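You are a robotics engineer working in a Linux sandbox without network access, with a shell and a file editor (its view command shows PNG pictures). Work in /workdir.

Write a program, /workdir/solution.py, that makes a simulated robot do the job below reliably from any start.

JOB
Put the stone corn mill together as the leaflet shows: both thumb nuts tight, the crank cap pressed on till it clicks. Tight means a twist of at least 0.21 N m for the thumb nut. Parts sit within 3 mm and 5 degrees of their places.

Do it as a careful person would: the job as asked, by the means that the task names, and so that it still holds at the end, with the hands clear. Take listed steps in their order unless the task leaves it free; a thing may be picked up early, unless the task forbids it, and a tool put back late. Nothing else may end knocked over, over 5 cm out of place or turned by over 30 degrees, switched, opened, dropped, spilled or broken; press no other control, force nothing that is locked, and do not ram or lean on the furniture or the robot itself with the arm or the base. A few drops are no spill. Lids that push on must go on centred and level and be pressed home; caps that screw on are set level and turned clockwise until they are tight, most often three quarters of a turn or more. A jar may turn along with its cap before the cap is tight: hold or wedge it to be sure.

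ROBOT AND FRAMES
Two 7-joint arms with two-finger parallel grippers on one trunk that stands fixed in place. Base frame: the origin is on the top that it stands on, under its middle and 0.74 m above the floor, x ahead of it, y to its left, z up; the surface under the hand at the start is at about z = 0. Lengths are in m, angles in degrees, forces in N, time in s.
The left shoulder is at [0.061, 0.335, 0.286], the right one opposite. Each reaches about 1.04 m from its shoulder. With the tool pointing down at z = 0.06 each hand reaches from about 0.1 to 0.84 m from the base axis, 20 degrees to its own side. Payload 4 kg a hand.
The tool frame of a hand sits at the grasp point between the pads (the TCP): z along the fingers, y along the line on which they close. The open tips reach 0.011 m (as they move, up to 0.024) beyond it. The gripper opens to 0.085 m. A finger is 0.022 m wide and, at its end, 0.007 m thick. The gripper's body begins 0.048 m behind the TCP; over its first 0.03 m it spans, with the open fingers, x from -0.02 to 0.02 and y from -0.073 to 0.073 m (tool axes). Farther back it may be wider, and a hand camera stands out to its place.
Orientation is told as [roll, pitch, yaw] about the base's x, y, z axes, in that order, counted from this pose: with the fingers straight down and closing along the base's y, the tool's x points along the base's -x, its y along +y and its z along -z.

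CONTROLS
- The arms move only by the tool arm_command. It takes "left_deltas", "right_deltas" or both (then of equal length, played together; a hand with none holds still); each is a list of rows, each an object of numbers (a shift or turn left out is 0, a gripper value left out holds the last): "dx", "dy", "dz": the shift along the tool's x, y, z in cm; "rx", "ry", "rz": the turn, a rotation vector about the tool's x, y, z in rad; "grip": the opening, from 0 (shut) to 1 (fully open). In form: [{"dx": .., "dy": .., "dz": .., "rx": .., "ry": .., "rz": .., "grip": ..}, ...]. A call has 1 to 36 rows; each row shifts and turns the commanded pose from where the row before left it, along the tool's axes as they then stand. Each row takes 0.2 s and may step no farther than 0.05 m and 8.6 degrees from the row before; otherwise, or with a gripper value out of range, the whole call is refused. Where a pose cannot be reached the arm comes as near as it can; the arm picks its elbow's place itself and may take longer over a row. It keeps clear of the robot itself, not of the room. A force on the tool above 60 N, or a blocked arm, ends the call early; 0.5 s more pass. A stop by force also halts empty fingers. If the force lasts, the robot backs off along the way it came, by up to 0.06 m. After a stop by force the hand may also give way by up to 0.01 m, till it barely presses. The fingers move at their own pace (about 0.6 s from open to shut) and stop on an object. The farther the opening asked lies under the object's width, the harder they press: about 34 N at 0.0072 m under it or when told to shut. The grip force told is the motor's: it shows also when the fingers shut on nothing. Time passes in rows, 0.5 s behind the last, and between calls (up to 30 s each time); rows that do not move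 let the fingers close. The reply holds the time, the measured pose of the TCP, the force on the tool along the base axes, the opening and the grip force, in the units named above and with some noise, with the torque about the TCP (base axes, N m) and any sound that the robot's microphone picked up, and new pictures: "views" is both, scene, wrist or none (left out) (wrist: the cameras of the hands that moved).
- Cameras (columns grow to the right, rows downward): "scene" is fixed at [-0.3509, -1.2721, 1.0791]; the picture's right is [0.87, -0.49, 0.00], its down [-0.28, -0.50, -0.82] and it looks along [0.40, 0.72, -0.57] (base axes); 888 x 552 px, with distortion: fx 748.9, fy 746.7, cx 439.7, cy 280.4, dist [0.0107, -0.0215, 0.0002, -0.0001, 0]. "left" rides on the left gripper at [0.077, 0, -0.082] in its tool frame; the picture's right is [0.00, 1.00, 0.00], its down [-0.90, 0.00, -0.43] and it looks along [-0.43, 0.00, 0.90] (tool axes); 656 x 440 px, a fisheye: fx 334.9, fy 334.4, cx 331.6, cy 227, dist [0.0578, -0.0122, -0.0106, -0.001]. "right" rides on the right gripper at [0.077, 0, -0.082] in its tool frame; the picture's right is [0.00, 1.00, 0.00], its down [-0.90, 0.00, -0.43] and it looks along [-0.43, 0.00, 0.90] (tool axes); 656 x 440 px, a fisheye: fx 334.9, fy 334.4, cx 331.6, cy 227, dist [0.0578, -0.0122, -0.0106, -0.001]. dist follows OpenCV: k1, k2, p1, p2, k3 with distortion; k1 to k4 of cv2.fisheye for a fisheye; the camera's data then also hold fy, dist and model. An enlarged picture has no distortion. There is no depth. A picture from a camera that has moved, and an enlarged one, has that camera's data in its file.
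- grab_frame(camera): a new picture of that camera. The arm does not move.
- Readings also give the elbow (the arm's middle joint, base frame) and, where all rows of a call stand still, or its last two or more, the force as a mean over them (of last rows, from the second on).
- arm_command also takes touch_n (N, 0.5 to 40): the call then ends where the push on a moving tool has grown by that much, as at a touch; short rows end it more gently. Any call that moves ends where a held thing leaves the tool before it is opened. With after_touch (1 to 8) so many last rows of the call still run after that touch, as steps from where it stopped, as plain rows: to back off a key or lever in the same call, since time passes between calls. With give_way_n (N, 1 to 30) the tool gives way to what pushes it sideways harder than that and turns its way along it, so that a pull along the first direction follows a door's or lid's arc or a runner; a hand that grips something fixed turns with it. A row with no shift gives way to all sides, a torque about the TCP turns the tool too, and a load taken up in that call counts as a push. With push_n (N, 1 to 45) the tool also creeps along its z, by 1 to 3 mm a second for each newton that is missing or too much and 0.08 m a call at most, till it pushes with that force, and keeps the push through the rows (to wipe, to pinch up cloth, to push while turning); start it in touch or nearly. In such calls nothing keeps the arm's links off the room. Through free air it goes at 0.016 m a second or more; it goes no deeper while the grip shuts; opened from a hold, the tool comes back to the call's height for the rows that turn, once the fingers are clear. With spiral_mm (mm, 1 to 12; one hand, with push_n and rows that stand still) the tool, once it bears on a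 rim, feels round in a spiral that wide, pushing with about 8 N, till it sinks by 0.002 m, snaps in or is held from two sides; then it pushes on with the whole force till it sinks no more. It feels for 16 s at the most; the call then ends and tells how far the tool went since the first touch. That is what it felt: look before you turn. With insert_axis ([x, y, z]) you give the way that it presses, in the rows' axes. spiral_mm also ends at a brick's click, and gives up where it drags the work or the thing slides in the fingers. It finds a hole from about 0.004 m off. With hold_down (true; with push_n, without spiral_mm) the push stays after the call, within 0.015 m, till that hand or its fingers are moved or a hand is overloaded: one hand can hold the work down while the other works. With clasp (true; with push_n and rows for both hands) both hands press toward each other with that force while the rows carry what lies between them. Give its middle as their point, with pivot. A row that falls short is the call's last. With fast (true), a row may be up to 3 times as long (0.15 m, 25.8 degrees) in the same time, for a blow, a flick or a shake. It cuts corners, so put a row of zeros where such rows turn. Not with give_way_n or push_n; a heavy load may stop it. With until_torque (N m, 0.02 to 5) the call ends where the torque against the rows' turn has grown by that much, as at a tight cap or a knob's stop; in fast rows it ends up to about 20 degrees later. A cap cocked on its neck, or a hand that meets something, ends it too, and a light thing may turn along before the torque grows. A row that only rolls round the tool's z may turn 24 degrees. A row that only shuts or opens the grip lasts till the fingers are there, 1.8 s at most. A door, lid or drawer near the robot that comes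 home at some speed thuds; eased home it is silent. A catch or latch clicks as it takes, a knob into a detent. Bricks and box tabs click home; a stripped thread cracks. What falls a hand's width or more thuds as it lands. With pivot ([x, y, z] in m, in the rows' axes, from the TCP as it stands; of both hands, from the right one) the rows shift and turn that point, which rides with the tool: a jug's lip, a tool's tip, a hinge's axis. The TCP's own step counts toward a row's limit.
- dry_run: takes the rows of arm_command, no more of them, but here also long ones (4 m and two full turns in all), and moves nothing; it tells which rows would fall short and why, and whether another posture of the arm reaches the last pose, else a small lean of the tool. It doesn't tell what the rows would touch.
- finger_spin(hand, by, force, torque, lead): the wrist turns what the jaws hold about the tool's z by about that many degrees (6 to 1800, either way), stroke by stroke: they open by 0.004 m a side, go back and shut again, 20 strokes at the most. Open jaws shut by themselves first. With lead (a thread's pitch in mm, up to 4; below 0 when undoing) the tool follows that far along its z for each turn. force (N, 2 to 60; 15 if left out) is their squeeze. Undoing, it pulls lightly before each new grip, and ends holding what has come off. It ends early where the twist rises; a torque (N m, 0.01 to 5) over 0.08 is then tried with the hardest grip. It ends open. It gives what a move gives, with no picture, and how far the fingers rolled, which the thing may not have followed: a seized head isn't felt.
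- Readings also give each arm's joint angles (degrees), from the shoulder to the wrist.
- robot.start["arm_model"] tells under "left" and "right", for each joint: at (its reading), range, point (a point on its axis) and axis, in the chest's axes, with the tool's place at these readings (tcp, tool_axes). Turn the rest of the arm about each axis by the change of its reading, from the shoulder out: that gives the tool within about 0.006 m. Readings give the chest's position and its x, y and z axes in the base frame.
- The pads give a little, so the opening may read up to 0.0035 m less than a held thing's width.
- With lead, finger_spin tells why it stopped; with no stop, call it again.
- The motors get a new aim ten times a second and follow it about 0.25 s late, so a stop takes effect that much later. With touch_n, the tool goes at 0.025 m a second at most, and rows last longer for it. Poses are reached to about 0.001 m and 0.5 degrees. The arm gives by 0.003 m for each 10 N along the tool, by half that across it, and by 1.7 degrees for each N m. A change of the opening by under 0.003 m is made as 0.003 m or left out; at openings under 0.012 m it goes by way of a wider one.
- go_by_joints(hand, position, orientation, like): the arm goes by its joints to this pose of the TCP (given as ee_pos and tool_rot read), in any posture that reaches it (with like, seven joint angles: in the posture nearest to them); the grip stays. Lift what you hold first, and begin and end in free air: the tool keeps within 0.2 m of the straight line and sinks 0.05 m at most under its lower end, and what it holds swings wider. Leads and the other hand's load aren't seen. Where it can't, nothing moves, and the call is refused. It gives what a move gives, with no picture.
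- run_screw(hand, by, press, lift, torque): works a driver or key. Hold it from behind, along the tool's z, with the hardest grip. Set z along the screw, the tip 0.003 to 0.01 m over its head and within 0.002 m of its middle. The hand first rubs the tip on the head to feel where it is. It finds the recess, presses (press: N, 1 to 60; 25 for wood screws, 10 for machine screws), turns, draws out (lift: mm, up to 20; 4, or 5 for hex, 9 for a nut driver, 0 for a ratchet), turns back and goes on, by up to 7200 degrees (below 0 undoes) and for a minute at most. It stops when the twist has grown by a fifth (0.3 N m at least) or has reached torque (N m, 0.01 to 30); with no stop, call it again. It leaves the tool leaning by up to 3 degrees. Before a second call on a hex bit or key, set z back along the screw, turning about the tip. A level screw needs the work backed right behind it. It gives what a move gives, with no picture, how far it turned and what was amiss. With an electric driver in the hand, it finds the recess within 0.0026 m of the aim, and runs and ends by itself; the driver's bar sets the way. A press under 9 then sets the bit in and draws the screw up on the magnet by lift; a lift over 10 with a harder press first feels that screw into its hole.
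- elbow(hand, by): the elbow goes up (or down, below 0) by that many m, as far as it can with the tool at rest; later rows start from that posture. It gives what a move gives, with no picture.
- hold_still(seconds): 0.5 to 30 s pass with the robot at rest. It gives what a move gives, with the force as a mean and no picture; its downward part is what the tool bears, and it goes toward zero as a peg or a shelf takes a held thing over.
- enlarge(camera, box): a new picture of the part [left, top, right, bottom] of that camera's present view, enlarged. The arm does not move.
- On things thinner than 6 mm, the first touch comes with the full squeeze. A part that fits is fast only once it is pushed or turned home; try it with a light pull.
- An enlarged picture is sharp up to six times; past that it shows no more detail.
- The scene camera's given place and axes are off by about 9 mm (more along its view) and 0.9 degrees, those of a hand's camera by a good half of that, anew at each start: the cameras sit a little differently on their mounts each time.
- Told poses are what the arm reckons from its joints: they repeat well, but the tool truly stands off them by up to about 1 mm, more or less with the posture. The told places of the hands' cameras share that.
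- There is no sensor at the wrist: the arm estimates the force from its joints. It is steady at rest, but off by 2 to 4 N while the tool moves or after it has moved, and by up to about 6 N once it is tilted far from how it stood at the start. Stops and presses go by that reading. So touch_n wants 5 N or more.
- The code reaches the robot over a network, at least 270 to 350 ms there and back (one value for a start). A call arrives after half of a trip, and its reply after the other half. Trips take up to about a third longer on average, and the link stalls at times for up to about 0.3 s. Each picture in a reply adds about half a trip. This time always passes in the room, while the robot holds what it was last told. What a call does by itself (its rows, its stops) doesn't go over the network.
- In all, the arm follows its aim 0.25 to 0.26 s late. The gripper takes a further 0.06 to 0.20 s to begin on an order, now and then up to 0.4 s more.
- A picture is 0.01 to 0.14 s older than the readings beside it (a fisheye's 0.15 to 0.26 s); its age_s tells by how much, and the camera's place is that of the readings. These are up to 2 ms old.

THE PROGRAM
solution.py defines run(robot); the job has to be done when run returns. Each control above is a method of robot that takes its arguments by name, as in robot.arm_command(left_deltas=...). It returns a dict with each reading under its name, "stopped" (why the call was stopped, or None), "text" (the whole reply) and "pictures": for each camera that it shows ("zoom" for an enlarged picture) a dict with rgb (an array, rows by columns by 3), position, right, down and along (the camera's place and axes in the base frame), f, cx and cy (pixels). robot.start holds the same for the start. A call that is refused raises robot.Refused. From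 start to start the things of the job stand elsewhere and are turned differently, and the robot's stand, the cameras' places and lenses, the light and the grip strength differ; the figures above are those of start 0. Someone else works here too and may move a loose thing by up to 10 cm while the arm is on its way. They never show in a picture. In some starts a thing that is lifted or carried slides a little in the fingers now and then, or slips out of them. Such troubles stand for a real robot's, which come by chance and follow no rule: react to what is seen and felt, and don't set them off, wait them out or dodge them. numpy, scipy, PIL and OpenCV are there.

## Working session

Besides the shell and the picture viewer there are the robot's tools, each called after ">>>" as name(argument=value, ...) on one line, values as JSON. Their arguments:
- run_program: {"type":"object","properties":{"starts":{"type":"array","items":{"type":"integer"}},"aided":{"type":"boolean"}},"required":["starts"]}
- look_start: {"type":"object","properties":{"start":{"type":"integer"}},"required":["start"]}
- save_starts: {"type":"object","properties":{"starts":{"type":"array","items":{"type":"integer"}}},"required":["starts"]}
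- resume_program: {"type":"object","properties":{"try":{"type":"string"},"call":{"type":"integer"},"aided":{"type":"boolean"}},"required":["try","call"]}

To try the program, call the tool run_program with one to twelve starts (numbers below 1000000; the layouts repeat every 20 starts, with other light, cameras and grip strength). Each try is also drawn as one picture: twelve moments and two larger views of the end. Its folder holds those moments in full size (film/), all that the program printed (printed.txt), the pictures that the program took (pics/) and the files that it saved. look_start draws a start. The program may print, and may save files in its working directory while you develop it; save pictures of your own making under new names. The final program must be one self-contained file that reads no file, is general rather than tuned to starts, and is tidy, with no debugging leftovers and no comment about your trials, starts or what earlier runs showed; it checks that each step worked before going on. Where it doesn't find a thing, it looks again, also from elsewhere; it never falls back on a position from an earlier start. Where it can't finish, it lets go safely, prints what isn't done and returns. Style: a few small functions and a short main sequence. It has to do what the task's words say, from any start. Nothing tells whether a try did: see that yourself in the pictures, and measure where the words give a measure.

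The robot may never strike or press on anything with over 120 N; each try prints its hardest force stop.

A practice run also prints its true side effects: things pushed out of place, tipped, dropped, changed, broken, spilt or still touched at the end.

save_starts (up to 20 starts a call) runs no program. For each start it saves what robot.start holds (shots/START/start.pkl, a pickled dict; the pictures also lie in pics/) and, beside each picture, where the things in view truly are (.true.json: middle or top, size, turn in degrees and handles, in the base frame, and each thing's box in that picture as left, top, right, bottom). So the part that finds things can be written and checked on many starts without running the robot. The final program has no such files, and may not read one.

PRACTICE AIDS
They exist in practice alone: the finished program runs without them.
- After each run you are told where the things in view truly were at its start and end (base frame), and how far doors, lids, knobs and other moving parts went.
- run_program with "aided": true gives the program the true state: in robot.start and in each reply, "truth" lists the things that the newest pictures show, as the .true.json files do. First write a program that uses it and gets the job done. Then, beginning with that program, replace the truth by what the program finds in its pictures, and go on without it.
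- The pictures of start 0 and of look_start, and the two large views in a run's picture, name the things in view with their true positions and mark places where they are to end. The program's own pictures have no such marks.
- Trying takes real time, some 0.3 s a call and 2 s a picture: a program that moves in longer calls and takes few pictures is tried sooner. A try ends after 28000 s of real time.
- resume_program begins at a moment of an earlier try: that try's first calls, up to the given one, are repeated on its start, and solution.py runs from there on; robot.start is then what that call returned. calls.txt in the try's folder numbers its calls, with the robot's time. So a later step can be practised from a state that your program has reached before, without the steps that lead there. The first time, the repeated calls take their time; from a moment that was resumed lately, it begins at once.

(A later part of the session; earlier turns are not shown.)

```bash
cd /workdir && cat src/a_geom.py src/b_shapes.py
```

```text
"""Assemble the stone corn mill in the leaflet's order, guided by the hand cameras.

Poses are 4x4 matrices in the base frame (m, degrees); shapes are written in mm.
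"""
from dataclasses import dataclass
from itertools import product

import cv2
import numpy as np
from numpy.linalg import inv, norm
from scipy.spatial.transform import Rotation


class Trouble(Exception):
    """A step did not work out."""


# ------------------------------------------------------------------ geometry

def frame(at=(0, 0, 0), turn=(0, 0, 0)):
    """Pose from a place and a rotation vector in degrees."""
    pose = np.eye(4)
    pose[:3, :3] = cv2.Rodrigues(np.radians(np.array(turn, float)))[0]
    pose[:3, 3] = at
    return pose


def upright(at, yaw=0.0):
    return frame(at, (0, 0, yaw))


def tool(at, facing, tilt=0.0):
    """Fingers down, camera on the side `facing`, wrist leaning that way by `tilt`."""
    return upright(at, facing) @ frame(turn=(0, tilt, 0)) @ np.diag([1.0, -1, -1, 1])


def apply(pose, points):
    return np.asarray(points) @ pose[:3, :3].T + pose[:3, 3]


def raised(pose, by):
    return frame((0, 0, by)) @ pose


def turn_of(pose):
    return Rotation.from_matrix(pose[:3, :3]).as_rotvec(degrees=True)


def bearing(vector):
    return np.degrees(np.arctan2(vector[1], vector[0]))


def heading(pose):
    return bearing(pose[:3, 0])


def lean(pose):
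    """Angle between a part's axis and the vertical."""
    return np.degrees(np.arccos(np.clip(pose[2, 2], -1, 1)))


def wrap(angle, period=360):
    return (angle + period / 2) % period - period / 2


def inside(polygon, u, v):
    hit = np.zeros(u.shape, bool)
    for (a, b), (c, d) in zip(polygon, np.roll(polygon, 1, 0)):
        if b != d:
            hit ^= ((b > v) != (d > v)) & (u < a + (c - a) * (v - b) / (d - b))
    return hit


def segment(start, end):
    """Points along a straight edge, and its direction at each."""
    start, end = np.array(start), np.array(end)
    length = norm(end - start)
    points = np.linspace(start, end, int(6 + min(length, 0.06) * 400))[1:-1]
    return points, np.tile((end - start) / length, (len(points), 1))


class Lathe:
    """A solid of revolution, given by its (radius, height) profile."""

    def __init__(self, *profile, at=(0, 0)):
        self.profile, self.at = np.array(profile) / 1000, np.array([*at, 0]) / 1000

    def holds(self, points):
        return inside(self.profile, norm((points - self.at)[..., :2], axis=-1), points[..., 2])

    def discs(self):
        return self.at + self.profile[:, 1:] * (0, 0, 1), self.profile[:, 0]

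    def skin(self):
        a = np.radians(np.arange(0, 360, 30))
        return np.vstack([self.at + np.stack([r * np.cos(a), r * np.sin(a), z + 0 * a], 1) for r, z in self.profile])

    def edges(self, eye):
        towards = eye - self.at
        for (r, z), (next_r, next_z) in zip(self.profile, np.roll(self.profile, -1, 0)):
            if r > 0:
                a = np.linspace(0, 2 * np.pi, int(20 + r * 1500), endpoint=False)
                yield (self.at + np.stack([r * np.cos(a), r * np.sin(a), z + 0 * a], 1),
                       np.stack([-np.sin(a), np.cos(a), 0 * a], 1))
            if r == next_r and next_z > z and 0 < r < norm(towards[:2]):
                half = np.degrees(np.arccos(r / norm(towards[:2])))
                for side in (half, -half):
                    rim = upright(self.at, bearing(towards) + side)
                    yield segment(*apply(rim, [(r, 0, z), (r, 0, next_z)]))


class Block:
    """An upright box between two corners."""

    def __init__(self, low, high):
        self.low, self.high = np.array(low) / 1000, np.array(high) / 1000

    def holds(self, points):
        return ((points > self.low) & (points < self.high)).all(-1)

    def grid(self, spacing):
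        counts = np.ceil((self.high - self.low) / spacing).astype(int) + 1
        return np.stack(np.meshgrid(*map(np.linspace, self.low, self.high, counts)), -1).reshape(-1, 3)

    def discs(self):
        points = self.grid(0.012)
        return points, np.full(len(points), 0.001)

    def skin(self):
        points = self.grid((0.014, 0.014, 0.04))
        return points[((points == self.low) | (points == self.high)).any(1)]

    def edges(self, eye):
        (x0, y0, z0), (x1, y1, z1) = self.low, self.high
        corners = [(x0, y0), (x1, y0), (x1, y1), (x0, y1)]
        for a, b in zip(corners, corners[1:] + corners[:1]):
            yield segment((*a, z1), (*b, z1))
            if z1 - z0 > 0.01:
                yield segment((*a, z0), (*a, z1))


def hidden(shape, points, eye):
    """Which of the points the shape hides from the eye."""
    rays = (eye - points) / norm(eye - points, axis=1, keepdims=True)
    samples = points[:, None] + rays[:, None] * np.geomspace(0.0006, 0.1, 50)[:, None]
    return np.any([solid.holds(samples).any(1) for solid in shape], 0)


def outline(shape, eye):
    """The shape's edge points that the eye sees, and their directions."""
    points, along = map(np.vstack, zip(*[edge for solid in shape for edge in solid.edges(eye)]))
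    seen = ~hidden(shape, points, eye)
    return points[seen], along[seen]


# ------------------------------------------------------------------ the mill

BOARD = 0.012  # height of the parts board
STUD = 96  # from the mill's axis to each stud
PITCH = 0.00125  # of the studs' thread
TIGHT, HARD = 0.21, 0.5  # N m: what a thumb nut needs, and the most that it is given
HOLDER = (110, 165)  # the board's socket for the spindle, from the foot
DARK, BRASS, RED = 2, 3, 4  # a survey's channels, after the two for edges

PLATE = [Block((-75, -115, 17), (75, 115, 18))]
FOOT = [Lathe((6.2, 18), (22, 18), (22, 53.4), (21.4, 54), (8.2, 54), (6.2, 52))] + [
    Lathe((0, 18), (11, 18), (11, 74), (4, 74), (4, 130.4), (3, 132), (0, 132), at=(0, y)) for y in (STUD, -STUD)]
FIXTURES = [Lathe((0, 0), (r, 0), (r, top), at=at) for at, r, top in (
    [(HOLDER, 11, 35), ((30, 165), 8, 20), ((-130, -160), 6, 16), ((-130, -210), 6, 16)]  # on the board
    + [((-120, -495), 35, 62), ((-100, -585), 35, 62), ((0, 0), 75, 16), ((0, 60), 80, 16), ((0, -60), 80, 16)]
    + [((240 + 0.5 * z, y), 50, z) for z in (50, 120, 190, 255) for y in range(-330, 331, 60)])]  # the leaflet
ROBOT = np.array([(0.06, 0.33, 0.055, 0.4), (0.06, -0.33, 0.055, 0.4), (0, 0, 0.07, 0.4)])
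ROOM = (0.34, 0.49)  # how far from the foot the wrist may go, for the walls
PLAY = 4.5  # how far the crank can droop or turn on the spindle's square
GAPE = 0.006  # room on each side of a part when the fingers come or go
PAN = [Lathe((23.5, 0), (73, 0), (76, 29.5), (74.5, 29.5), (71.5, 2), (25.5, 2), (25.5, 13.5), (23.5, 13.5))]
SPINDLE = [Lathe((0, 0), (6, 0), (6, 144), (0, 144)), Block((-3.85, -3.85, 144), (3.85, 3.85, 158.8)),
           Lathe((0, 159), (3, 159), (3, 167.8), (1.8, 169), (0, 169))]
HEAD = [Lathe((0, 132), (6, 132), (6, 144), (0, 144))] + SPINDLE[1:]
LOWER = [Lathe((6.5, 0), (50, 0), (50, 19.4), (12.8, 20), (12.6, 34), (7.5, 34), (6.5, 33))]
UPPER = [Lathe((14.5, 0), (50, 0), (50, 20.3), (26, 21.2), (26, 34.4), (25.4, 35), (15.5, 35), (14.5, 34))]
WORM = [Lathe((6.55, 0), (9.4, 0), (9, 58), (7.55, 58), (6.55, 57))]
SLEEVE = [Lathe((4.5, 0), (10, 0), (10, 35.8), (5.5, 36), (4.5, 35))]
HOPPER = [Lathe((13, 0), (16, 0), (16, 7), (58, 33.7), (58, 46), (55, 46), (55, 35), (13, 8))] + [
    solid for s in (1, -1) for solid in (
        Lathe((5, 0), (13.6, 0), (13.6, 5.6), (5.6, 5.6), (5, 4.4), at=(s * STUD, 0)),
        Block((min(s * 16, s * 86), -11, 0), (max(s * 16, s * 86), 11, 4)))]
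NUT = [Lathe((4.35, 0), (9.5, 0), (9.5, 4), (13.5, 5), (13.5, 16), (13, 17), (4.35, 17))]
CRANK = [Lathe((0, 0), (12, 0), (12, 11.6), (0, 12)), Block((-4.3, -4.3, 11), (4.3, 4.3, 12)),
         Block((9, -8, 0), (90, 8, 8)), Lathe((0, 8), (12.6, 12), (12.6, 41), (0, 44), at=(81, 0))]
CAP = [Lathe((0, 0), (11, 0), (11, 14.2), (0, 16))]


@dataclass
class Grip:
    """Where a part may be gripped (mm, in its own frame)."""
    at: tuple  # how far down the fingertips reach
    width: float
    tilts: tuple = (0, 10, 20, 30, 40)
    facings: tuple = tuple(range(0, 360, 15))
    wobble: tuple = (0,)  # how far the part may tip or turn in this grip

    def pose(self, facing, tilt):
        sine = np.sin(np.radians(tilt))
        at = np.array(self.at) / 1000 + (0, 0, 0.011 * (1 - abs(sine)) * abs(sine))
        return tool(at, facing, tilt) @ frame((-0.011 * sine, 0, -tip(self.width / 1000)))


@dataclass(eq=False)
class Part:
    name: str
    shape: list
    tint: tuple  # its colour, and where that shows
    seat: tuple  # where its base belongs (mm, in the foot's frame)
    entry: float  # how far above the seat it may meet what it goes on to (mm)
    grip: Grip
    spare: Grip = None  # for moving it to where the proper grip is possible
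    yaws: tuple = ()  # its headings on the seat; none if it is round
    turns: tuple = (0,)  # how far off its heading may be before a close look
    pose: np.ndarray = None
    home: bool = False


def parts():
    """The parts in the leaflet's order.

    Those on the spindle take up their play on the side away from the crank, which offsets its droop.
    """
    return [
        Part('pan', PAN, (), (0, 0, 18), 36, Grip((0, 0, 4), 52, (0, 10))),
        Part('spindle', SPINDLE, (), (0, 0, 18), 70, Grip((0, 0, 106), 10, (0,)),
             yaws=(0, 90, 180, 270), turns=tuple(range(-40, 50, 10))),
        Part('lower stone', LOWER, (), (2.3, 0, 54), 133, Grip((0, 0, 23.5), 25.5, (30, 35))),
        Part('upper stone', UPPER, (BRASS, Lathe((20, 35))), (0.8, 0, 74.5), 112.5, Grip((0, 0, 23.5), 52, (30, 35))),
        Part('worm', WORM, (DARK, Lathe((2, 58))), (1, 0, 88), 99, Grip((0, 0, 37), 23, (0,)), Grip((0, 0, 30), 23)),
        *[Part('sleeve', SLEEVE, (DARK, Lathe((6, 30))), (0, y, 74), 58, Grip((0, 0, 16), 20)) for y in (STUD, -STUD)],
        Part('hopper', HOPPER, (), (0, 0, 110), 77, Grip((0, 56.5, 36.5), 4, (0,), (0, 180), (0, 3, -3)),
             yaws=(90, 270), turns=(0, 3, -3)),
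        *[Part('thumb nut', NUT, (BRASS, Lathe((11, 12))), (0, y, 115.5), 16.5, Grip((0, 0, 6), 27, (0,)), Grip((0, 0, 4), 27))
          for y in (STUD, -STUD)],
        Part('crank', CRANK, (RED, Lathe((8, 12))), (1.5, 0, 162), 25, Grip((0, 0, 1.5), 24, (0,), (0, 180)),
             Grip((81, 0, 16), 26), yaws=(180,), turns=(0, 3, -3, 6, -6, 9, -9, 12, -12)),
        Part('cap', CAP, (DARK, Lathe((6, 12))), (1.7, 0, 177), 10, Grip((0, 0, 3), 22, (0,)), Grip((0, 0, 3), 22))]


SEARCH_ORDER = ('upper stone', 'pan', 'hopper', 'lower stone', 'crank', 'thumb nut', 'sleeve', 'worm', 'cap')
```

```bash
cd /workdir && cat src/c_vision.py src/c_xsurvey.py
```

```text
# ------------------------------------------------------------------ vision

MOUNT = frame((0.077, 0, -0.082), (0, -25.5, 0)) @ upright((0, 0, 0), 90)  # camera in the tool's frame


def sample(image, pixels):
    u, v = np.moveaxis(pixels.astype('f4'), -1, 0)
    return cv2.remap(image, u, v, cv2.INTER_LINEAR)


class View:
    """A picture from a hand's camera, with the tool's pose when it was taken."""

    def __init__(self, picture, tool_pose, mount=MOUNT, fingers=()):
        self.lens, self.tool, self.mount, self.fingers = picture, tool_pose, mount, fingers
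        self.rgb = picture['rgb'].astype('f4')

    def pixels(self, points):
        """Where points, given in the camera's frame, lie in the picture."""
        lens, (x, y, z) = self.lens, np.moveaxis(points, -1, 0)
        scale = 1 / np.maximum(z, 1e-6)
        if lens.get('model') == 'fisheye':
            r = np.hypot(x, y) + 1e-12
            angle = np.arctan2(r, z)
            scale = angle * np.polyval([*lens['dist'][::-1], 1], angle ** 2) / r
        return np.stack([lens['f'] * x * scale + lens['cx'],
                         lens.get('fy', lens['f']) * y * scale + lens['cy']], -1)

    def clear(self):
        """1 where the picture is not taken up by the fingers."""
        mask = np.ones(self.rgb.shape[:2], 'u1')
        for solid in self.fingers:
            cv2.fillConvexPoly(mask, cv2.convexHull(self.pixels(apply(inv(self.mount), solid.skin())).astype('i4')), 0)
        return cv2.erode(mask, np.ones((13, 13)), borderValue=0).astype('f4')

    def trace(self, shape, pose):
        """The visible edge points of a shape at that pose in the camera's frame, their pixels and normals."""
        points, along = outline(shape, inv(pose)[:3, 3])
        pixels = self.pixels(apply(pose, points))
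        tangents = self.pixels(apply(pose, points + 1e-4 * along)) - pixels
        normals = tangents[:, ::-1] * (-1, 1) / (norm(tangents, axis=1, keepdims=True) + 1e-12)
        seen = ((pixels > 3) & (pixels < np.array(self.rgb.shape[1::-1]) - 4)).all(1)
        if self.fingers:
            seen &= ~hidden(self.fingers, apply(MOUNT @ pose, points), MOUNT[:3, 3])
        return points[seen], pixels[seen], normals[seen]

    def snap(self, pixels, normals, reach):
        """How far along each normal the best edge lies, and how clear it is (0 to 1)."""
        image = cv2.GaussianBlur(self.rgb, (0, 0), max(0.8, reach / 10))
        steps = np.linspace(-reach, reach, 25)
        lines = pixels[:, None] + steps[:, None] * normals[:, None]
        profile = sum(sample(image, lines + k * normals[:, None, ::-1] * (1, -1)) for k in (-2, 0, 2)) / 3
        slope = norm(profile[:, 2:] - profile[:, :-2], axis=2) * 6 / min(reach, 10)
        before, here, after = slope[:, :-2], slope[:, 1:-1], slope[:, 2:]
        peaks = here * (here >= before) * (here >= after)
        best = np.arange(len(pixels)), np.argmax(peaks * np.exp(-3 * (steps[2:-2] / reach) ** 2), 1)
        between = 0.5 * (before - after)[best] / np.minimum((before - 2 * here + after)[best], -1e-6)
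        return steps[2 + best[1]] + np.clip(between, -1, 1) * reach / 12, peaks[best] ** 2 / (peaks[best] ** 2 + 9)

    def best_shift(self, pixels, normals, reach):
        """The shift of an outline, up to `reach` pixels, that lays it best on the picture's edges."""
        step = max(1.0, reach / 20)
        field = edge_field(self.rgb, step)
        shifts = np.mgrid[-20:21, -20:21].reshape(2, -1).T * reach / 20
        found = sample(field, pixels + shifts[:, None])
        return shifts[np.argmax((found * doubled(normals)).sum((1, 2)))]


def doubled(directions):
    """Directions at twice their angle, so that opposite ones agree."""
    x, y = np.moveaxis(directions, -1, 0)
    return np.stack([x * x - y * y, 2 * x * y], -1)


def edge_field(rgb, blur):
    """The doubled direction across the edge at each pixel; clear edges have length 1."""
    image = cv2.GaussianBlur(rgb, (0, 0), max(0.8, blur / 2))
    slope = np.stack(np.gradient(image, axis=(1, 0)), -1) * max(1, blur / 2)
    return cv2.GaussianBlur(doubled(slope).sum(2) / ((slope ** 2).sum((2, 3))[..., None] + 16), (0, 0), blur / 1.5)


def fit(shape, views, place, slack, reach):
    """Lay the shape's edges on those in the views.

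    place(values, view) is the shape's pose in that view's camera, `slack` tells how far from
    zero each value may lie, and `reach` (m) how far off the outline may be at first.
    Returns the values and the share of the outline that was found.
    """
    slack, values = np.array(slack, float), np.zeros(len(slack))
    for round_, window in enumerate((0, 14, 10, 7, 5, 4, 3, 3)):
        rows, misses, weights = [], [], []
        for view in views:
            pose = place(values, view)
            points, pixels, normals = view.trace(shape, pose)
            if len(points) < 10:
                continue
            per_m = view.lens['f'] / norm(apply(pose, points), axis=1).mean()
            if round_ == 0:
                miss, weight = normals @ view.best_shift(pixels, normals, reach * per_m), np.ones(len(points))
            else:
                miss, weight = view.snap(pixels, normals, np.clip(window * per_m / 8000, 3, window))
            nudged = [view.pixels(apply(place(values + d, view), points)) for d in np.diag(slack / 100)]
            rows.append(((np.array(nudged) - pixels) * normals).sum(2).T * 100)
            misses.append(miss)
            weights.append(weight)
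        if not rows:
            return values, 0.0
        rows, misses, weights = map(np.concatenate, (rows, misses, weights))
        step, left = np.zeros(len(slack)), misses
        for _ in range(5):
            trust = weights / (1 + (left / (window / 3 or 1e3)) ** 2) ** 2 / 20
            step = np.linalg.solve(rows.T * trust @ rows + np.eye(len(slack)),
                                   rows.T * trust @ misses - values / slack)
            left = misses - rows @ step
        values += step * slack
    return values, float(np.mean(weights * (abs(left) < 1.3)))


def refine(shape, view, guesses, axes, slack, reach, handicaps=0):
    """The pose near one of the guesses that fits the view best, and how well it does.

    `slack` is for shifts along and turns about `axes`; unlikely guesses are given handicaps.
    """
    def moved(guess, values):
        return axes @ frame(values[:3], values[3:]) @ inv(axes) @ guess

    fits = [fit(shape, [view], lambda v, view: inv(view.tool @ view.mount) @ moved(guess, v), slack, reach)
            for guess in guesses]
    best = np.argmax(np.array([quality for _, quality in fits]) - handicaps)
    return moved(guesses[best], fits[best][0]), fits[best][1]


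def colours(rgb):
    """How dark, brassy and red each pixel is (0 to 1), given its colour relative to the board's."""
    red, green, blue = np.moveaxis(np.log(rgb + 0.03), -1, 0)
    return np.clip(np.dstack([-1.6 * np.maximum(red, green) - 0.5,
                              3 * (green - blue) - 0.6 - 3 * np.maximum(red - green - 0.4, 0),
                              4 * (red - green) - 1]), 0, 1)


class Survey:
    """Several views, laid over each other on level planes above the bench."""
    STEP = 0.002
    GRID = np.moveaxis(np.mgrid[0.05:0.68:STEP, -0.68:0.68:STEP, 0:1], 0, -1)[:, :, 0]

    def __init__(self, views):
        self.views, self.layers = views, {}

    def layer(self, height):
        """The edge directions and colours that the views agree on at that height (mm)."""
        if height not in self.layers:
            total, weight = 0, 0.1
            for view in self.views:
                seen = apply(inv(view.tool @ view.mount), self.GRID + (0, 0, height / 1000))
                pixels = view.pixels(seen)
                image = sample(view.rgb / np.median(view.rgb[100:250], (0, 1)), pixels)
                trust = (sample(view.clear(), pixels) * (seen[..., 2] / norm(seen, axis=2)).clip(0) ** 2)[..., None]
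                total, weight = total + trust * np.dstack([edge_field(image * 90, 1), colours(image)]), weight + trust
            self.layers[height] = (total / weight).astype('f4')
        return self.layers[height]

    def match(self, points, wanted):
        """For each place, how well the layers show what is wanted at those points around it."""
        total, heights = 0, np.round(points[:, 2] * 500).astype(int) * 2
        cells = np.round(points[:, :2] / self.STEP).astype(int)
        reach = abs(cells).max()
        for height in set(heights):
            kernel = np.zeros((2 * reach + 1, 2 * reach + 1, 5), 'f4')
            np.add.at(kernel, tuple((cells[heights == height] + reach).T), wanted[heights == height])
            total = total + sum(cv2.filter2D(self.layer(height)[..., k], -1, kernel[..., k], borderType=0)
                                for k in range(5) if kernel[..., k].any())
        return total / len(points)

    def likeness(self, shape, tint, stance):
        """For each place, how much it looks like the shape in that stance."""
        points, along = outline(shape, apply(inv(stance), (0, 0, 1)))
        points, along = apply(stance, points), along @ stance[:3, :3].T
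        level = abs(along[:, 2]) < 0.5
        score = self.match(points[level], np.pad(doubled(along[level, :2] * (1, -1)), ((0, 0), (0, 3))))
        if tint:
            patch = apply(stance, tint[1].skin())
            score *= 0.3 + 0.7 * self.match(patch, np.tile(np.eye(5)[tint[0]], (len(patch), 1)))
        return score

    def find(self, shape, tint, stances):
        """The pose that looks most like the shape, or None; each stance comes with a map of its odds."""
        best, pose = 0.2, None
        for stance, where in stances:
            score = self.likeness(shape, tint, stance) * where
            if score.max() > best:
                best, pose = score.max(), frame(self.GRID.reshape(-1, 3)[score.argmax()]) @ stance
        note('found', best, None if pose is None else pose[:3, 3] * 1000, None if pose is None else heading(pose))
        return pose
```

```bash
cd /workdir && cat src/d_hand.py src/e_plan.py src/y_debug.py
```

```text
# ------------------------------------------------------------------ arms

WRIST = 0.3095  # behind the TCP


def tip(width):
    """How far the fingertips reach beyond the TCP at that opening."""
    return 0.011 + 0.95 * (np.sqrt(0.0571 ** 2 - (width / 2 - 0.0049) ** 2) - 0.043)


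def gripper(width):
    """The hand as boxes in the tool's frame: the fingers and their links, then the body and camera."""
    half, end = width * 500, tip(width) * 1000
    finger = [(11, half, half + 8, end - 37, end), (14, half + 2, half + 22, end - 54, end - 37),
              (18, min(half + 2, 12), min(half + 40, 73), -70, end - 54)]
    return [Block((-x, min(s * a, s * b), back), (x, max(s * a, s * b), front))
            for s in (1, -1) for x, a, b, back, front in finger] + [
        Block((-18, -66, -100), (18, 66, -48)), Lathe((0, -200), (42, -200), (39, -100), (0, -100)),
        Block((-53, -18, -122), (-30, 18, -82)), Block((36, -8, -130), (66, 8, -102)),
        Block((64, -18, -116), (103, 18, -81)), Block((36, -46, -166), (86, 46, -141))]


def row(step):
    values = (*step[:3, 3] * 100, *np.radians(turn_of(step)))
    return dict(zip(('dx', 'dy', 'dz', 'rx', 'ry', 'rz'), map(float, values)))


class Hand:
    def __init__(self, robot, side):
        self.robot, self.side, self.reply = robot, side, robot.start
        self.sign = 1 if side == 'left' else -1
        self.shoulder = np.array([0.06, 0.33 * self.sign, 0.286])
        self.lens = View(robot.start['pictures'][side], None)
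        self.mount = MOUNT  # refined by calibrate
        self.mill = None  # the foot's pose as this arm reckons it
        self.aim = self.pose  # the commanded pose, from which rows count
        self.sounds = []

    def ask(self, control, **arguments):
        try:
            return getattr(self.robot, control)(**arguments)
        except self.robot.Refused as refusal:
            raise Trouble(f'{control} was refused: {refusal}')

    def call(self, control, **arguments):
        """Ask for a move, and keep track of the commanded pose; returns why it was stopped, if it was."""
        self.reply = self.ask(control, **arguments)
        self.sounds += filter(None, [self.reply.get('heard')])
        miss = inv(self.aim) @ self.pose
        lost = self.reply['stopped'] or norm(miss[:3, 3]) > 0.0015 or norm(turn_of(miss)) > 1
        self.aim = self.pose if lost else self.aim @ frame(miss[:3, 3] / 3, turn_of(miss) / 3)
        return self.reply['stopped']

    def read(self, name):
        return np.array(self.reply[f'{self.side}_{name}'])

    @property
    def pose(self):
        pose = frame(self.read('ee_pos'))
        pose[:3, :3] = Rotation.from_euler('xyz', self.read('tool_rot'), degrees=True).as_matrix() * (-1, 1, -1)
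        return pose

    def posture(self, pose):
        """The joint angles that reach a pose with the elbow up."""
        upper, fore = 0.4208, 0.3144
        wrist = apply(pose, (0, 0, -WRIST)) - self.shoulder
        far = np.clip(norm(wrist), 0.11, 0.735)
        lift = np.degrees(np.arccos(wrist[2] / norm(wrist))
                          - np.arccos((upper ** 2 + far ** 2 - fore ** 2) / (2 * upper * far)))
        bend = np.degrees(np.arccos((far ** 2 - upper ** 2 - fore ** 2) / (2 * upper * fore)))
        rest = inv(upright((0, 0, 0), bearing(wrist)) @ frame(turn=(0, lift + bend, 0))) @ pose
        roll, pitch = bearing(rest[:, 2]), lean(rest)
        spin = bearing((-rest[2, 0], rest[2, 1]))
        return wrap(np.array([-self.sign * bearing(wrist), lift, 0, bend,
                              self.sign * roll, pitch, self.sign * (spin + 180)]))

    def strain(self, pose):
        """How near a pose brings the arm to its limits: 1 is too near."""
        angles = self.posture(pose)
        return max(abs(angles[3] - 86) / 55, angles[5] / 110, abs(angles[6]) / 155, abs(angles[4]) / 80)

    def line(self, start, end, step, pace=8):
        """Poses along a line, at most `step` m and `pace` degrees apart; the hand turns the way that the wrist allows."""
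        arm = [bearing(pose[:3, 3] - self.shoulder) for pose in (start, end)]
        spin = wrap(heading(end) - arm[1]) + arm[1] - wrap(heading(start) - arm[0]) - arm[0]
        rest = turn_of(inv(start) @ upright((0, 0, 0), -spin) @ end)
        shift = end[:3, 3] - start[:3, 3]
        count = int(max(norm(shift) / step, (abs(spin) + norm(rest)) / pace)) + 1
        return [upright(start[:3, 3] + share * shift, share * spin) @ frame(-start[:3, 3]) @ start
                @ frame(turn=share * rest) for share in np.arange(1, count + 1) / count]

    def send(self, rows, **options):
        return self.call('arm_command', **{f'{self.side}_deltas': rows}, **options)

    def follow(self, path, **options):
        for first in range(0, len(path) - 1, 36):
            piece = path[first:first + 37]
            self.aim = piece[-1]
            if self.send([row(inv(a) @ b) for a, b in zip(piece, piece[1:])], **options):
                break
        return self.reply['stopped'] or ''

    def move(self, *goals, step=0.03, **options):
        """Go through the goals, with a short rest at each; returns why it ended early, if it did."""
        path = [self.aim]
        for goal in goals:
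            path += self.line(path[-1], goal, step) + [goal]
        stopped = self.follow(path, **options)
        if 'left the tool' in stopped:
            raise Trouble('the part slipped out of the fingers')
        if 'blocked' in stopped or 'limit' in stopped:
            reached = np.argmin([norm((pose - self.pose) * (0.1, 0.1, 0.1, 1)) for pose in path])
            self.follow([self.aim] + self.line(self.aim, path[max(reached - 3, 0)], step))
            raise Trouble(f'the {self.side} arm met something and backed off')
        return stopped

    def go(self, *goals, step=0.03):
        """A move through free air, which has to arrive."""
        for way in (goals, goals[-1:]):
            self.move(*way, step=step)
            miss = inv(goals[-1]) @ self.pose
            if norm(miss[:3, 3]) < 0.002 and norm(turn_of(miss)) < 1.5:
                return
            if norm(miss[:3, 3]) > 0.015:
                break
        raise Trouble(f'the {self.side} arm did not get where it was to go')

    def swing(self, pose):
        """Go by the joints, into the elbow-up posture."""
        angles = Rotation.from_matrix(pose[:3, :3] * (-1, 1, -1)).as_euler('xyz', degrees=True)
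        self.call('go_by_joints', hand=self.side, position=pose[:3, 3].tolist(), orientation=angles.tolist(),
                  like=self.posture(pose).tolist())

    def set_fingers(self, width):
        self.send([{'grip': float(np.clip(width / 0.085, 0, 1))}, {}])

    def look(self, shape=None, pose=None, margin=0.01):
        """A picture of all that the camera sees, or an enlarged one of a shape at that pose."""
        if shape is None:
            picture = self.ask('grab_frame', camera=self.side)['pictures'][self.side]
        else:
            seen = inv(self.pose @ self.mount) @ pose
            points = apply(seen, outline(shape, inv(seen)[:3, 3])[0])
            pixels, rim = self.lens.pixels(points), margin / norm(points, axis=1).mean() * self.lens.lens['f']
            box = np.clip([pixels.min(0) - rim, pixels.max(0) + rim], 0, self.lens.rgb.shape[1::-1])
            if (box[1] - box[0]).min() < 20:
                return self.look()
            picture = self.ask('enlarge', camera=self.side, box=box.astype(int).ravel().tolist())['pictures']['zoom']
        return View(picture, self.pose, self.mount, gripper(self.read('width'))[:7])


# ------------------------------------------------------------------ planning

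def posts(shape, pose):
    """A shape as upright cylinders: rows of x, y, radius and top."""
    rows = []
    for solid in shape:
        centres, radii = solid.discs()
        centres = apply(pose, centres)
        rows += [np.c_[centres[:, :2], radii, centres[:, 2] + radii * np.sin(np.radians(lean(pose)))]]
    return np.vstack(rows)


def skin(shape):
    """Points on a shape that stand for it when looking for collisions."""
    return np.vstack([solid.skin() for solid in shape])


class Bench:
    """What is known of the mill, the parts and the things around them."""

    def __init__(self, robot):
        self.hands = [Hand(robot, 'left'), Hand(robot, 'right')]
        self.parts, self.mill, self.load = parts(), None, None

    def identify(self, views):
        """Find the loose parts in the views, the easiest to tell first."""
        survey = Survey(views)
        x, y, _ = np.moveaxis(abs(apply(inv(self.mill), survey.GRID)), -1, 0)
        floors = (BOARD, (x < 0.17) & (y < 0.395)), (0, 0.8 * ((x > 0.17) | (y > 0.395)))
        free = (x < 0.22) & (y < 0.45) & ((x > 0.078) | (y > 0.118))
        for name in SEARCH_ORDER:
            for part in [part for part in self.parts if part.name == name and not part.home]:
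                part.pose = survey.find(part.shape, part.tint, (
                    (upright((0, 0, z), yaw), free * odds) for z, odds in floors
                    for yaw in (range(0, 360, 5) if part.yaws else [0])))
                for *at, radius, _ in [] if part.pose is None else posts(part.shape, part.pose):
                    free &= norm(survey.GRID[..., :2] - at, axis=2) > radius + 0.007

    def obstacles(self, but=None):
        things = [(FOOT + FIXTURES, self.mill)] + [
            (part.shape, part.pose) for part in self.parts if part is not but and part.pose is not None]
        return np.vstack([posts(*thing) for thing in things] + [ROBOT])

    def gaps(self, points, obstacles):
        """For each point and obstacle, how far the point is beside it and above it."""
        beside = norm(points[:, None, :2] - obstacles[:, :2], axis=2) - obstacles[:, 2]
        return beside, points[:, 2:] - obstacles[:, 3]

    def clearance(self, points, obstacles):
        return np.maximum(*self.gaps(points, obstacles)).min()

    def travel(self, hand, goal, load=None):
        """Rise over all that lies on the way, cross over and come down to the goal."""
        start, obstacles = hand.pose, self.obstacles(but=load and load.part)
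        points = skin(gripper(hand.read('width')))
        if load:
            points = np.vstack([points, apply(load.held, skin(load.part.shape))])
        height = goal[2, 3] if load else 0
        for pose in [start] + hand.line(start, goal, 0.02):
            beside, above = self.gaps(apply(pose, points), obstacles)
            height = max(height, pose[2, 3] + 0.03 - above[beside < 0.015].min(initial=1))
        hand.go(*[raised(pose, max(height - pose[2, 3], 0)) for pose in (start, goal)], goal)

    def choose(self, part, grip, places):
        """The hand, grasp and place that leave the most room, both where the part is and where it goes."""
        obstacles, points = self.obstacles(but=part), skin(gripper(grip.width / 1000 + 2 * GAPE))

        def walled(hand, *poses):
            wrists = [apply(inv(self.mill) @ pose, (0, 0, -WRIST)) for pose in [poses[0]] + hand.line(*poses, 0.1)]
            return (np.abs(wrists)[:, :2] > ROOM).any()

        def cost(hand, pose):
            strain = max(hand.strain(pose), hand.strain(raised(pose, max(0.25 - pose[2, 3], 0.08))))
            room = self.clearance(apply(pose, points), obstacles) if strain < 1 and not walled(hand, pose, pose) else 0
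            if room < 0.001:
                return np.inf
            across = max(0, -hand.sign * pose[1, 3] - 0.1)
            return strain ** 4 + (hand.posture(pose)[6] / 130) ** 2 + 0.004 / room + 4 * across

        options = []
        for hand in self.hands:
            for tilt in grip.tilts:
                taking = {facing: cost(hand, part.pose @ grip.pose(facing, tilt)) for facing in grip.facings}
                for facing in sorted(taking, key=taking.get)[:None if part.yaws else 1]:
                    hold = grip.pose(facing, tilt)
                    options += [(taking[facing] + cost(hand, place @ hold) + tilt / 40, hand, hold, place)
                                for place in places(hand) if taking[facing] < np.inf]
        for total, hand, hold, place in sorted(options, key=lambda option: option[0]):
            if total < np.inf and not walled(hand, part.pose @ hold, place @ hold):
                return hand, hold, place
        return None

    def free_places(self, part):
        """Poses on a free patch of the board, near the part and in easy reach."""
        obstacles, points = self.obstacles(but=part), skin(part.shape)

        def cost(place):
            room = self.clearance(apply(place, points), obstacles)
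            near = min(norm((place[:3, 3] - hand.shoulder)[:2]) for hand in self.hands)
            return norm(place[:3, 3] - part.pose[:3, 3]) + 0.004 / max(room, 1e-6) + 5 * max(0, 0.3 - near)

        yaws = (135, 180, 225) if part.yaws else range(0, 360, 15)
        spots = [self.mill @ frame((x, y, 0)) for x in np.arange(-0.14, 0.141, 0.02) for y in np.arange(-0.36, 0.361, 0.02)]
        if part.yaws:
            return sorted((spot @ upright((0, 0, 0), yaw) for spot in spots for yaw in yaws), key=cost)[:12]
        spot = min(spots, key=cost)
        return [spot @ upright((0, 0, 0), yaw) for yaw in yaws]


def seats(part, mill):
    """The poses in which a part is at home."""
    return [mill @ upright(np.array(part.seat) / 1000, yaw) for yaw in part.yaws or range(0, 360, 15)]


# ================================================================== development only
import pickle, os, time, json, builtins, traceback
from PIL import Image
np.set_printoptions(precision=2, suppress=True, linewidth=220)
CALLS, TRUTH = [0], {}
def log(*a, end='\n'):
    with open('log.txt', 'a') as f: builtins.print(*a, file=f, end=end)
def print(*a):
    log('PRINT', *a); builtins.print(*a)
def note(*a):
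    log('   ', *[np.round(np.array(x, float), 2).tolist() if not isinstance(x, str) and x is not None else x for x in a])
_call = Hand.call
def call(self, control, **k):
    aim = self.aim; s = _call(self, control, **k); CALLS[0] += 1
    d = ((self.pose[:3, 3] - aim[:3, 3]) * 1000).round(1).tolist()
    r = self.reply
    rows = k.get(self.side + '_deltas', [])
    opts = {a: b for a, b in k.items() if not a.endswith('deltas') and a not in ('like', 'position', 'orientation', 'hand', 'insert_axis')}
    if rows and 'grip' in rows[0]: opts['grip'] = round(rows[0]['grip'] * 85, 1)
    extra = {a: b for a, b in r.items() if not a.startswith(('left', 'right', 'chest', 'stopped')) and a not in ('text', 'clock', 'pictures', 'truth', 'stopped', 'arm_model')}
    log(f"#{CALLS[0]} t{r['clock']:.0f} {self.side[0]} {'' if control == 'arm_command' else control}{opts or ''} p{(self.read('ee_pos') * 1000).round(1).tolist()} d{d} F{self.read('ft_force').round().astype(int).tolist()} w{self.read('width') * 1000:.1f} ey{self.read('elbow')[1] - (self.mill[1, 3] if self.mill is not None else 0):.2f} q{self.read('joint angles').round().astype(int).tolist()} {(s or '')[:150].replace('the force on the tool changed by as much as was asked; the commanded pose now lies on the row', 'TOUCH')} {extra or ''}")
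    if 'push_n' in k: log('    TEXT', [l for l in r['text'].split('\n') if not l.startswith(('left', 'right', 'chest', 'clock'))])
    return s
Hand.call = call
class Spy:
    def __init__(self, robot): self.robot = robot
    def __getattr__(self, name):
        f = getattr(self.robot, name)
        if not callable(f) or isinstance(f, type): return f
        def g(**k):
            r = f(**k); Spy.last = r; return r
        return g
_look = Hand.look
def look(self, *a, **k):
    n = CALLS[0]; v = _look(self, *a, **k)
    if CALLS[0] == n: CALLS[0] += 1
    v.n, v.side, v.width, v.truth = CALLS[0], self.side, float(self.read('width')), Spy.last.get('truth', [])
    pickle.dump(dict(v.lens, tool=v.tool, side=self.side, mount=self.mount, width=v.width, n=v.n, truth=v.truth), open(f'v{v.n:03d}.pkl', 'wb'))
    return v
Hand.look = look
NAMES = {'PAN': 'masa pan', 'SPINDLE': 'mill spindle', 'HEAD': 'mill spindle', 'LOWER': 'lower millstone', 'UPPER': 'upper millstone', 'WORM': 'feed worm', 'SLEEVE': 'spacer sleeve', 'HOPPER': 'mill hopper', 'NUT': 'thumb nut', 'CRANK': 'mill crank', 'CAP': 'crank cap'}
MID = {'PAN': 15, 'SPINDLE': 84.5, 'HEAD': 84.5, 'LOWER': 17, 'UPPER': 17.5, 'WORM': 29, 'SLEEVE': 18, 'HOPPER': 23, 'NUT': 8.5, 'CRANK': 22, 'CAP': 8}
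_refine = refine
def refine(shape, v, guesses, axes, slack, reach, handicaps=0):
    found, q = _refine(shape, v, guesses, axes, slack, reach, handicaps)
    im = v.lens['rgb'].copy(); pose = inv(v.tool @ v.mount) @ found
    for u in v.trace(shape, pose)[1]: cv2.circle(im, (int(u[0] * 8), int(u[1] * 8)), 7, (0, 255, 255), -1, cv2.LINE_AA, 3)
    Image.fromarray(im).save(f'o{v.n:03d}.jpg', quality=88)
    name = [k for k, s in globals().items() if s is shape and k.isupper()]
    pickle.dump(dict(shape=name, pose=pose, guesses=guesses, axes=axes, q=q, slack=slack, reach=reach), open(f'f{v.n:03d}.pkl', 'wb'))
    log(f'    (o{v.n:03d})', end='')
    if name and name[0] in NAMES:
        mid = apply(found, (0.041 * (name[0] == 'CRANK'), 0, MID[name[0]] / 1000))
        ts = [t for t in v.truth if t['name'] == NAMES[name[0]]]
        if ts:
            t = min(ts, key=lambda t: norm(t['centre'] - mid)); log(f" [true-seen {((t['centre'] - mid) * 1000).round(1).tolist()} tilt {t['tilt']} yaw {t['yaw']:.0f} seen {heading(found):.0f}]", end='')
    return found, q
def save_state(bench, name):
    pickle.dump(dict(calls=CALLS[0], mill=bench.mill, poses=[(p.pose, p.home) for p in bench.parts], hands=[(h.mount, h.mill) for h in bench.hands], lens=[h.lens.lens for h in bench.hands]), open(f'state_{name}.pkl', 'wb'))
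    log(f'== state {name} after call {CALLS[0]}')
def load_state(robot, path):
    s = pickle.load(open(path, 'rb'))
    robot.start['pictures'] = dict(zip(('left', 'right'), s['lens']))
    bench = Bench(Spy(robot)); bench.mill = s['mill']; CALLS[0] = s['calls']
    for p, x in zip(bench.parts, s['poses']): p.pose, p.home = x
    for h, x in zip(bench.hands, s['hands']): h.mount, h.mill = x
    return bench
_fit_part = fit_part
def fit_part(bench, part):
    note('=====', part.name); save_state(bench, CALLS[0]); _fit_part(bench, part)
_recover = recover
def recover(bench, part):
    for t in bench.hands[0].robot.grab_frame(camera='scene').get('truth', []):
        if part.name.split()[-1] in t['name']: log('NOW', t['name'], t['centre'], 'yaw', t['yaw'], 'tilt', t['tilt'])
    CALLS[0] += 1; note('===== recover', part.name); save_state(bench, CALLS[0]); _recover(bench, part)
_run = run
def run(robot):
    try:
        _run(Spy(robot))
        if 'truth' in robot.start:
            for t in robot.grab_frame(camera='scene')['truth']: log('END', t['name'], t['centre'], 'yaw', t['yaw'], 'tilt', t['tilt'])
    except Exception:
        log(traceback.format_exc()); raise
```

```bash
cd /workdir && cat st1.py && ls runs | sed 's/_start.*//' | sort | uniq -c | tail -22 && python3 st1.py 039 | tail -30
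```

```text
import glob,re,collections,sys,numpy as np
A=collections.defaultdict(list); Q=collections.defaultdict(list)
for f in sorted(sum([glob.glob(f'runs/{p}*/log.txt') for p in sys.argv[1:]],[])):
    cur=None
    for l in open(f):
        m=re.search(r'===== (.*)',l)
        if m: cur=m.group(1).strip(); A[cur].append([f[5:17]])
        m=re.search(r'^\s+above (\S+)',l)
        if m: A[cur][-1].append(float(m.group(1)))
        m=re.search(r'in hand (\S+)',l)
        if m: Q[cur].append(float(m.group(1)))
for k,v in A.items():
    if 'recover' in k: continue
    lim=10.5 if 'nut' in k else 3
    bad=[x for x in v if any(a>lim for a in x[1:])]
    print(k,len(v),'caught',len(bad),'q',np.round(np.percentile(Q[k],[0,3,10,50]),2))
    for x in bad: print('     ',x[0],np.round(x[1:]).astype(int).tolist())
      1 018
      8 019
     12 020
      1 021
     12 022
     12 023
      4 024
      1 025
      1 026
      1 027
      1 028
      6 029
      1 030
      1 031
      1 032
      1 033
     12 034
      1 035
      1 036
      1 037
      1 038
     12 039
pan 13 caught 0 q [0.59 0.61 0.66 0.7 ]
spindle 12 caught 0 q [0.73 0.73 0.73 0.82]
lower stone 12 caught 0 q [0.75 0.76 0.77 0.79]
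upper stone 12 caught 0 q [0.83 0.84 0.85 0.87]
worm 16 caught 0 q [0.8  0.81 0.84 0.9 ]
sleeve 26 caught 3 q [0.24 0.24 0.25 0.61]
      039_start315 [41, 0]
      039_start316 [56, 56, 0]
      039_start319 [55, 1]
hopper 11 caught 1 q [0.68 0.69 0.71 0.75]
      039_start322 [4]
thumb nut 23 caught 2 q [0.59 0.6  0.61 0.68]
      039_start318 [14, 8]
      039_start321 [15, 15, 7]
crank 11 caught 0 q [0.39 0.42 0.46 0.52]
cap 12 caught 0 q [0.2  0.22 0.28 0.45]
```

```bash
cd /workdir && cat st4.py; python3 st4.py 2>&1 | tail -50; cat lg.sh slips.sh
```

```text
import glob,re,sys,collections
n=0; ev=collections.Counter()
for f in sorted(sum([glob.glob(f'runs/{p}*/log.txt') for p in sys.argv[1:]],[])):
    L=open(f).read().split('\n')
    if not any('===== pan' in l for l in L): continue
    n+=1; part=None; out=[]
    for i,l in enumerate(L):
        m=re.search(r'===== (?!recover)(.*)',l)
        if m: part=m.group(1)
        if l.startswith('PRINT') and ('slipped' in l or 'not in the fingers' in l):
            now=[x for x in L[i+1:i+4] if x.startswith('NOW')]
            z=re.search(r'p\[\S+ \S+ (\S+)\]',[x for x in L[:i] if x.startswith('#')][-1]).group(1)
            out.append(f"{part} z{z} "+'/'.join(re.search(r', (\S+)\] yaw \S+ tilt (\S+)',x).expand(r'\1:\2') for x in now))
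    end=[l for l in L if l.startswith('PRINT')]
    ok = end and 'assembled' in end[-1]
    if out or not ok: print(f[5:17],'OK ' if ok else 'BAD',' | '.join(out), '' if ok else [e[6:50] for e in end[:-1]][:3])
print(n)
0
#!/bin/bash
# lg.sh rundir-prefix [from-pattern] : compact log
sed -e 's/stopped in row \([0-9]*\) ([a-z]* hand): the force on the tool changed.*/TOUCH/' -e 's/stopped in row \([0-9]*\) ([a-z]* hand): the torque grew.*/TORQUE/' -e 's/stopped in row \([0-9]*\) ([a-z]* hand): TOUCH.*/TOUCH/' -e 's/ q\[[^]]*\]//' -e 's/, /,/g' runs/$1/log.txt | awk -v p="${2:-.}" '$0~p{f=1} f' | cut -c1-${W:-170}
#!/bin/bash
for f in runs/$1*/log.txt; do awk -v f=$f '/===== [a-z]/ && !/recover/{p=$2" "$3} /left the tool/{match($0,/row [0-9]+/); r=substr($0,RSTART,RLENGTH); match($0,/p\[[^]]*\]/); print substr(f,6,12), p, r, substr($0,RSTART,RLENGTH)} /^PRINT/ && !/slipped|assembled/{print substr(f,6,12), $0} /^NOW/{print "      ", $0} /in hand/{ if (match($0,/in hand [0-9.]+ \[[^]]*\]/)) { s=substr($0,RSTART,RLENGTH); n=split(s,a,/[][,]/); if (a[4]>3 || a[4]<-3) {match($0,/true-seen \[[^]]*\] tilt [0-9]*/); print substr(f,6,12), p, "SLID", s, substr($0,RSTART,RLENGTH)}}}' $f; done
```

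```bash
cd /workdir && python3 st4.py 019 020 022 023 024 029 034 039 2>&1 | cut -c1-220
```

```text
019_start65/ OK  lower stone z279.4 0.029:0/0.03:0 
020_start100 BAD lower stone z278.3 0.032:143/0.03:0 ['the part slipped out of the fingers', 'the lower stone is not where it was', 'the lower stone is not where it was']
020_start103 OK  thumb nut z259.1 0.021:0/0.021:0 | thumb nut z204.2 0.021:0/0.136:0 
020_start106 OK  cap z53.4 0.02:0 
020_start107 BAD worm z192.3 0.028:51 ['the part slipped out of the fingers', 'the worm is not where it was', 'the worm is not where it was']
020_start108 OK  lower stone z61.1 0.029:0/0.03:0 
020_start110 OK  pan z228.5 0.027:0 | lower stone z174.2 0.029:0/0.03:0 | thumb nut z62.6 0.136:0/0.021:0 
022_start100 OK  pan z236.9 0.027:0 | thumb nut z113.0 0.021:0/0.136:0 
022_start103 OK  thumb nut z89.1 0.021:0/0.021:0 | crank z148.6 0.034:0/0.02:0 | crank z254.1 0.034:0/0.02:0 
022_start106 OK  pan z212.5 0.027:0 
022_start107 OK  upper stone z205.9 0.083:0/0.03:0 | worm z94.0 0.041:0 
022_start110 OK  crank z162.7 0.034:0/0.02:0 
022_start116 OK  hopper z192.7 0.035:0 
024_start204 BAD thumb nut z41.1 0.021:0/0.136:0 | thumb nut z203.9 0.021:0/0.136:0 ['the thumb nut is not in the fingers', 'the part slipped out of the fingers', 'the cap did not click']
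024_start211 OK  thumb nut z179.3 0.021:0/0.021:0 
034_start100 BAD  []
034_start101 BAD  []
034_start102 BAD pan z146.9 0.027:0 []
034_start103 BAD sleeve z72.4 0.03:0/0.03:0 ['the pan is not where it was']
034_start106 BAD hopper z93.8 0.035:0 ['the part slipped out of the fingers']
034_start107 BAD  []
034_start110 BAD pan z236.0 0.027:0 []
034_start204 BAD  []
034_start206 BAD  []
034_start211 BAD pan z138.2 0.027:0 []
034_start43/ BAD lower stone z279.6 0.029:0/0.03:0 []
034_start65/ BAD pan z146.0 0.027:0 []
039_start320 BAD worm z212.6 0.023:90 ['the part slipped out of the fingers', 'the worm is not where it was', 'the worm is not where it was']
039_start323 OK  pan z56.3 0.027:0 | thumb nut z42.6 0.021:0/0.021:0 
60
```

```bash
cd /workdir && grep -h -B0 "in hand 0\.[012]" runs/0{20,22,29,34,39}_*/log.txt | cut -c1-200 | head -40; grep -l "in hand 0\.[012]" runs/0{20,22,29,34,39}_*/log.txt
```

```text
    (o154) [true-seen [0.2, -0.3, -0.3] tilt 0 yaw -173 seen 15]    in hand 0.25 [-0.05, -0.66, -0.13] [-0.05, -0.28, -0.2]
--
    (o159) [true-seen [-0.1, -1.2, 0.2] tilt 0 yaw 172 seen 0]    in hand 0.16 [-0.1, -0.52, -0.03] [-0.06, -0.28, -0.16]
--
    (o192) [true-seen [0.9, -0.5, -0.3] tilt 0 yaw -173 seen 15]    in hand 0.25 [-0.04, 0.11, 0.04] [-0.05, -0.35, -0.02]
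--
    (o230) [true-seen [-0.3, 0.1, 0.2] tilt 0 yaw -173 seen 15]    in hand 0.24 [-0.11, 0.1, -0.17] [0.14, 0.36, 0.02]
--
    (o269) [true-seen [-0.3, -0.4, -0.0] tilt 0 yaw -173 seen 15]    in hand 0.24 [-0.08, 0.13, -0.13] [-0.0, 0.19, -0.0]
--
    (o274) [true-seen [1.0, -2.1, 1.7] tilt 0 yaw 172 seen 0]    in hand 0.25 [-1.65, 0.04, 2.1] [-0.03, -0.7, -0.02]
--
    (o307) [true-seen [0.9, -0.7, -0.4] tilt 0 yaw -173 seen 15]    in hand 0.27 [-0.09, 0.06, 0.09] [0.09, -0.77, -0.01]
--
    (o396) [true-seen [-0.9, -0.8, -0.3] tilt 0 yaw -162 seen 30]    in hand 0.2 [-0.31, -0.25, -0.36] [0.04, -0.55, -0.07]
--
    (o401) [true-seen [-1.0, -0.5, -0.1] tilt 0 yaw 168 seen 0]    in hand 0.25 [-0.35, -0.26, -0.32] [0.04, -0.45, -0.07]
--
    (o444) [true-seen [-0.1, -0.8, 0.2] tilt 1 yaw -49 seen -60]    in hand 0.26 [-0.3, 0.17, -0.49] [0.03, -0.42, 0.04]
runs/039_start313/log.txt
runs/039_start314/log.txt
runs/039_start319/log.txtgrep: runs/029_*/log.txt: No such file or directory
grep: runs/029_*/log.txt: No such file or directory
```

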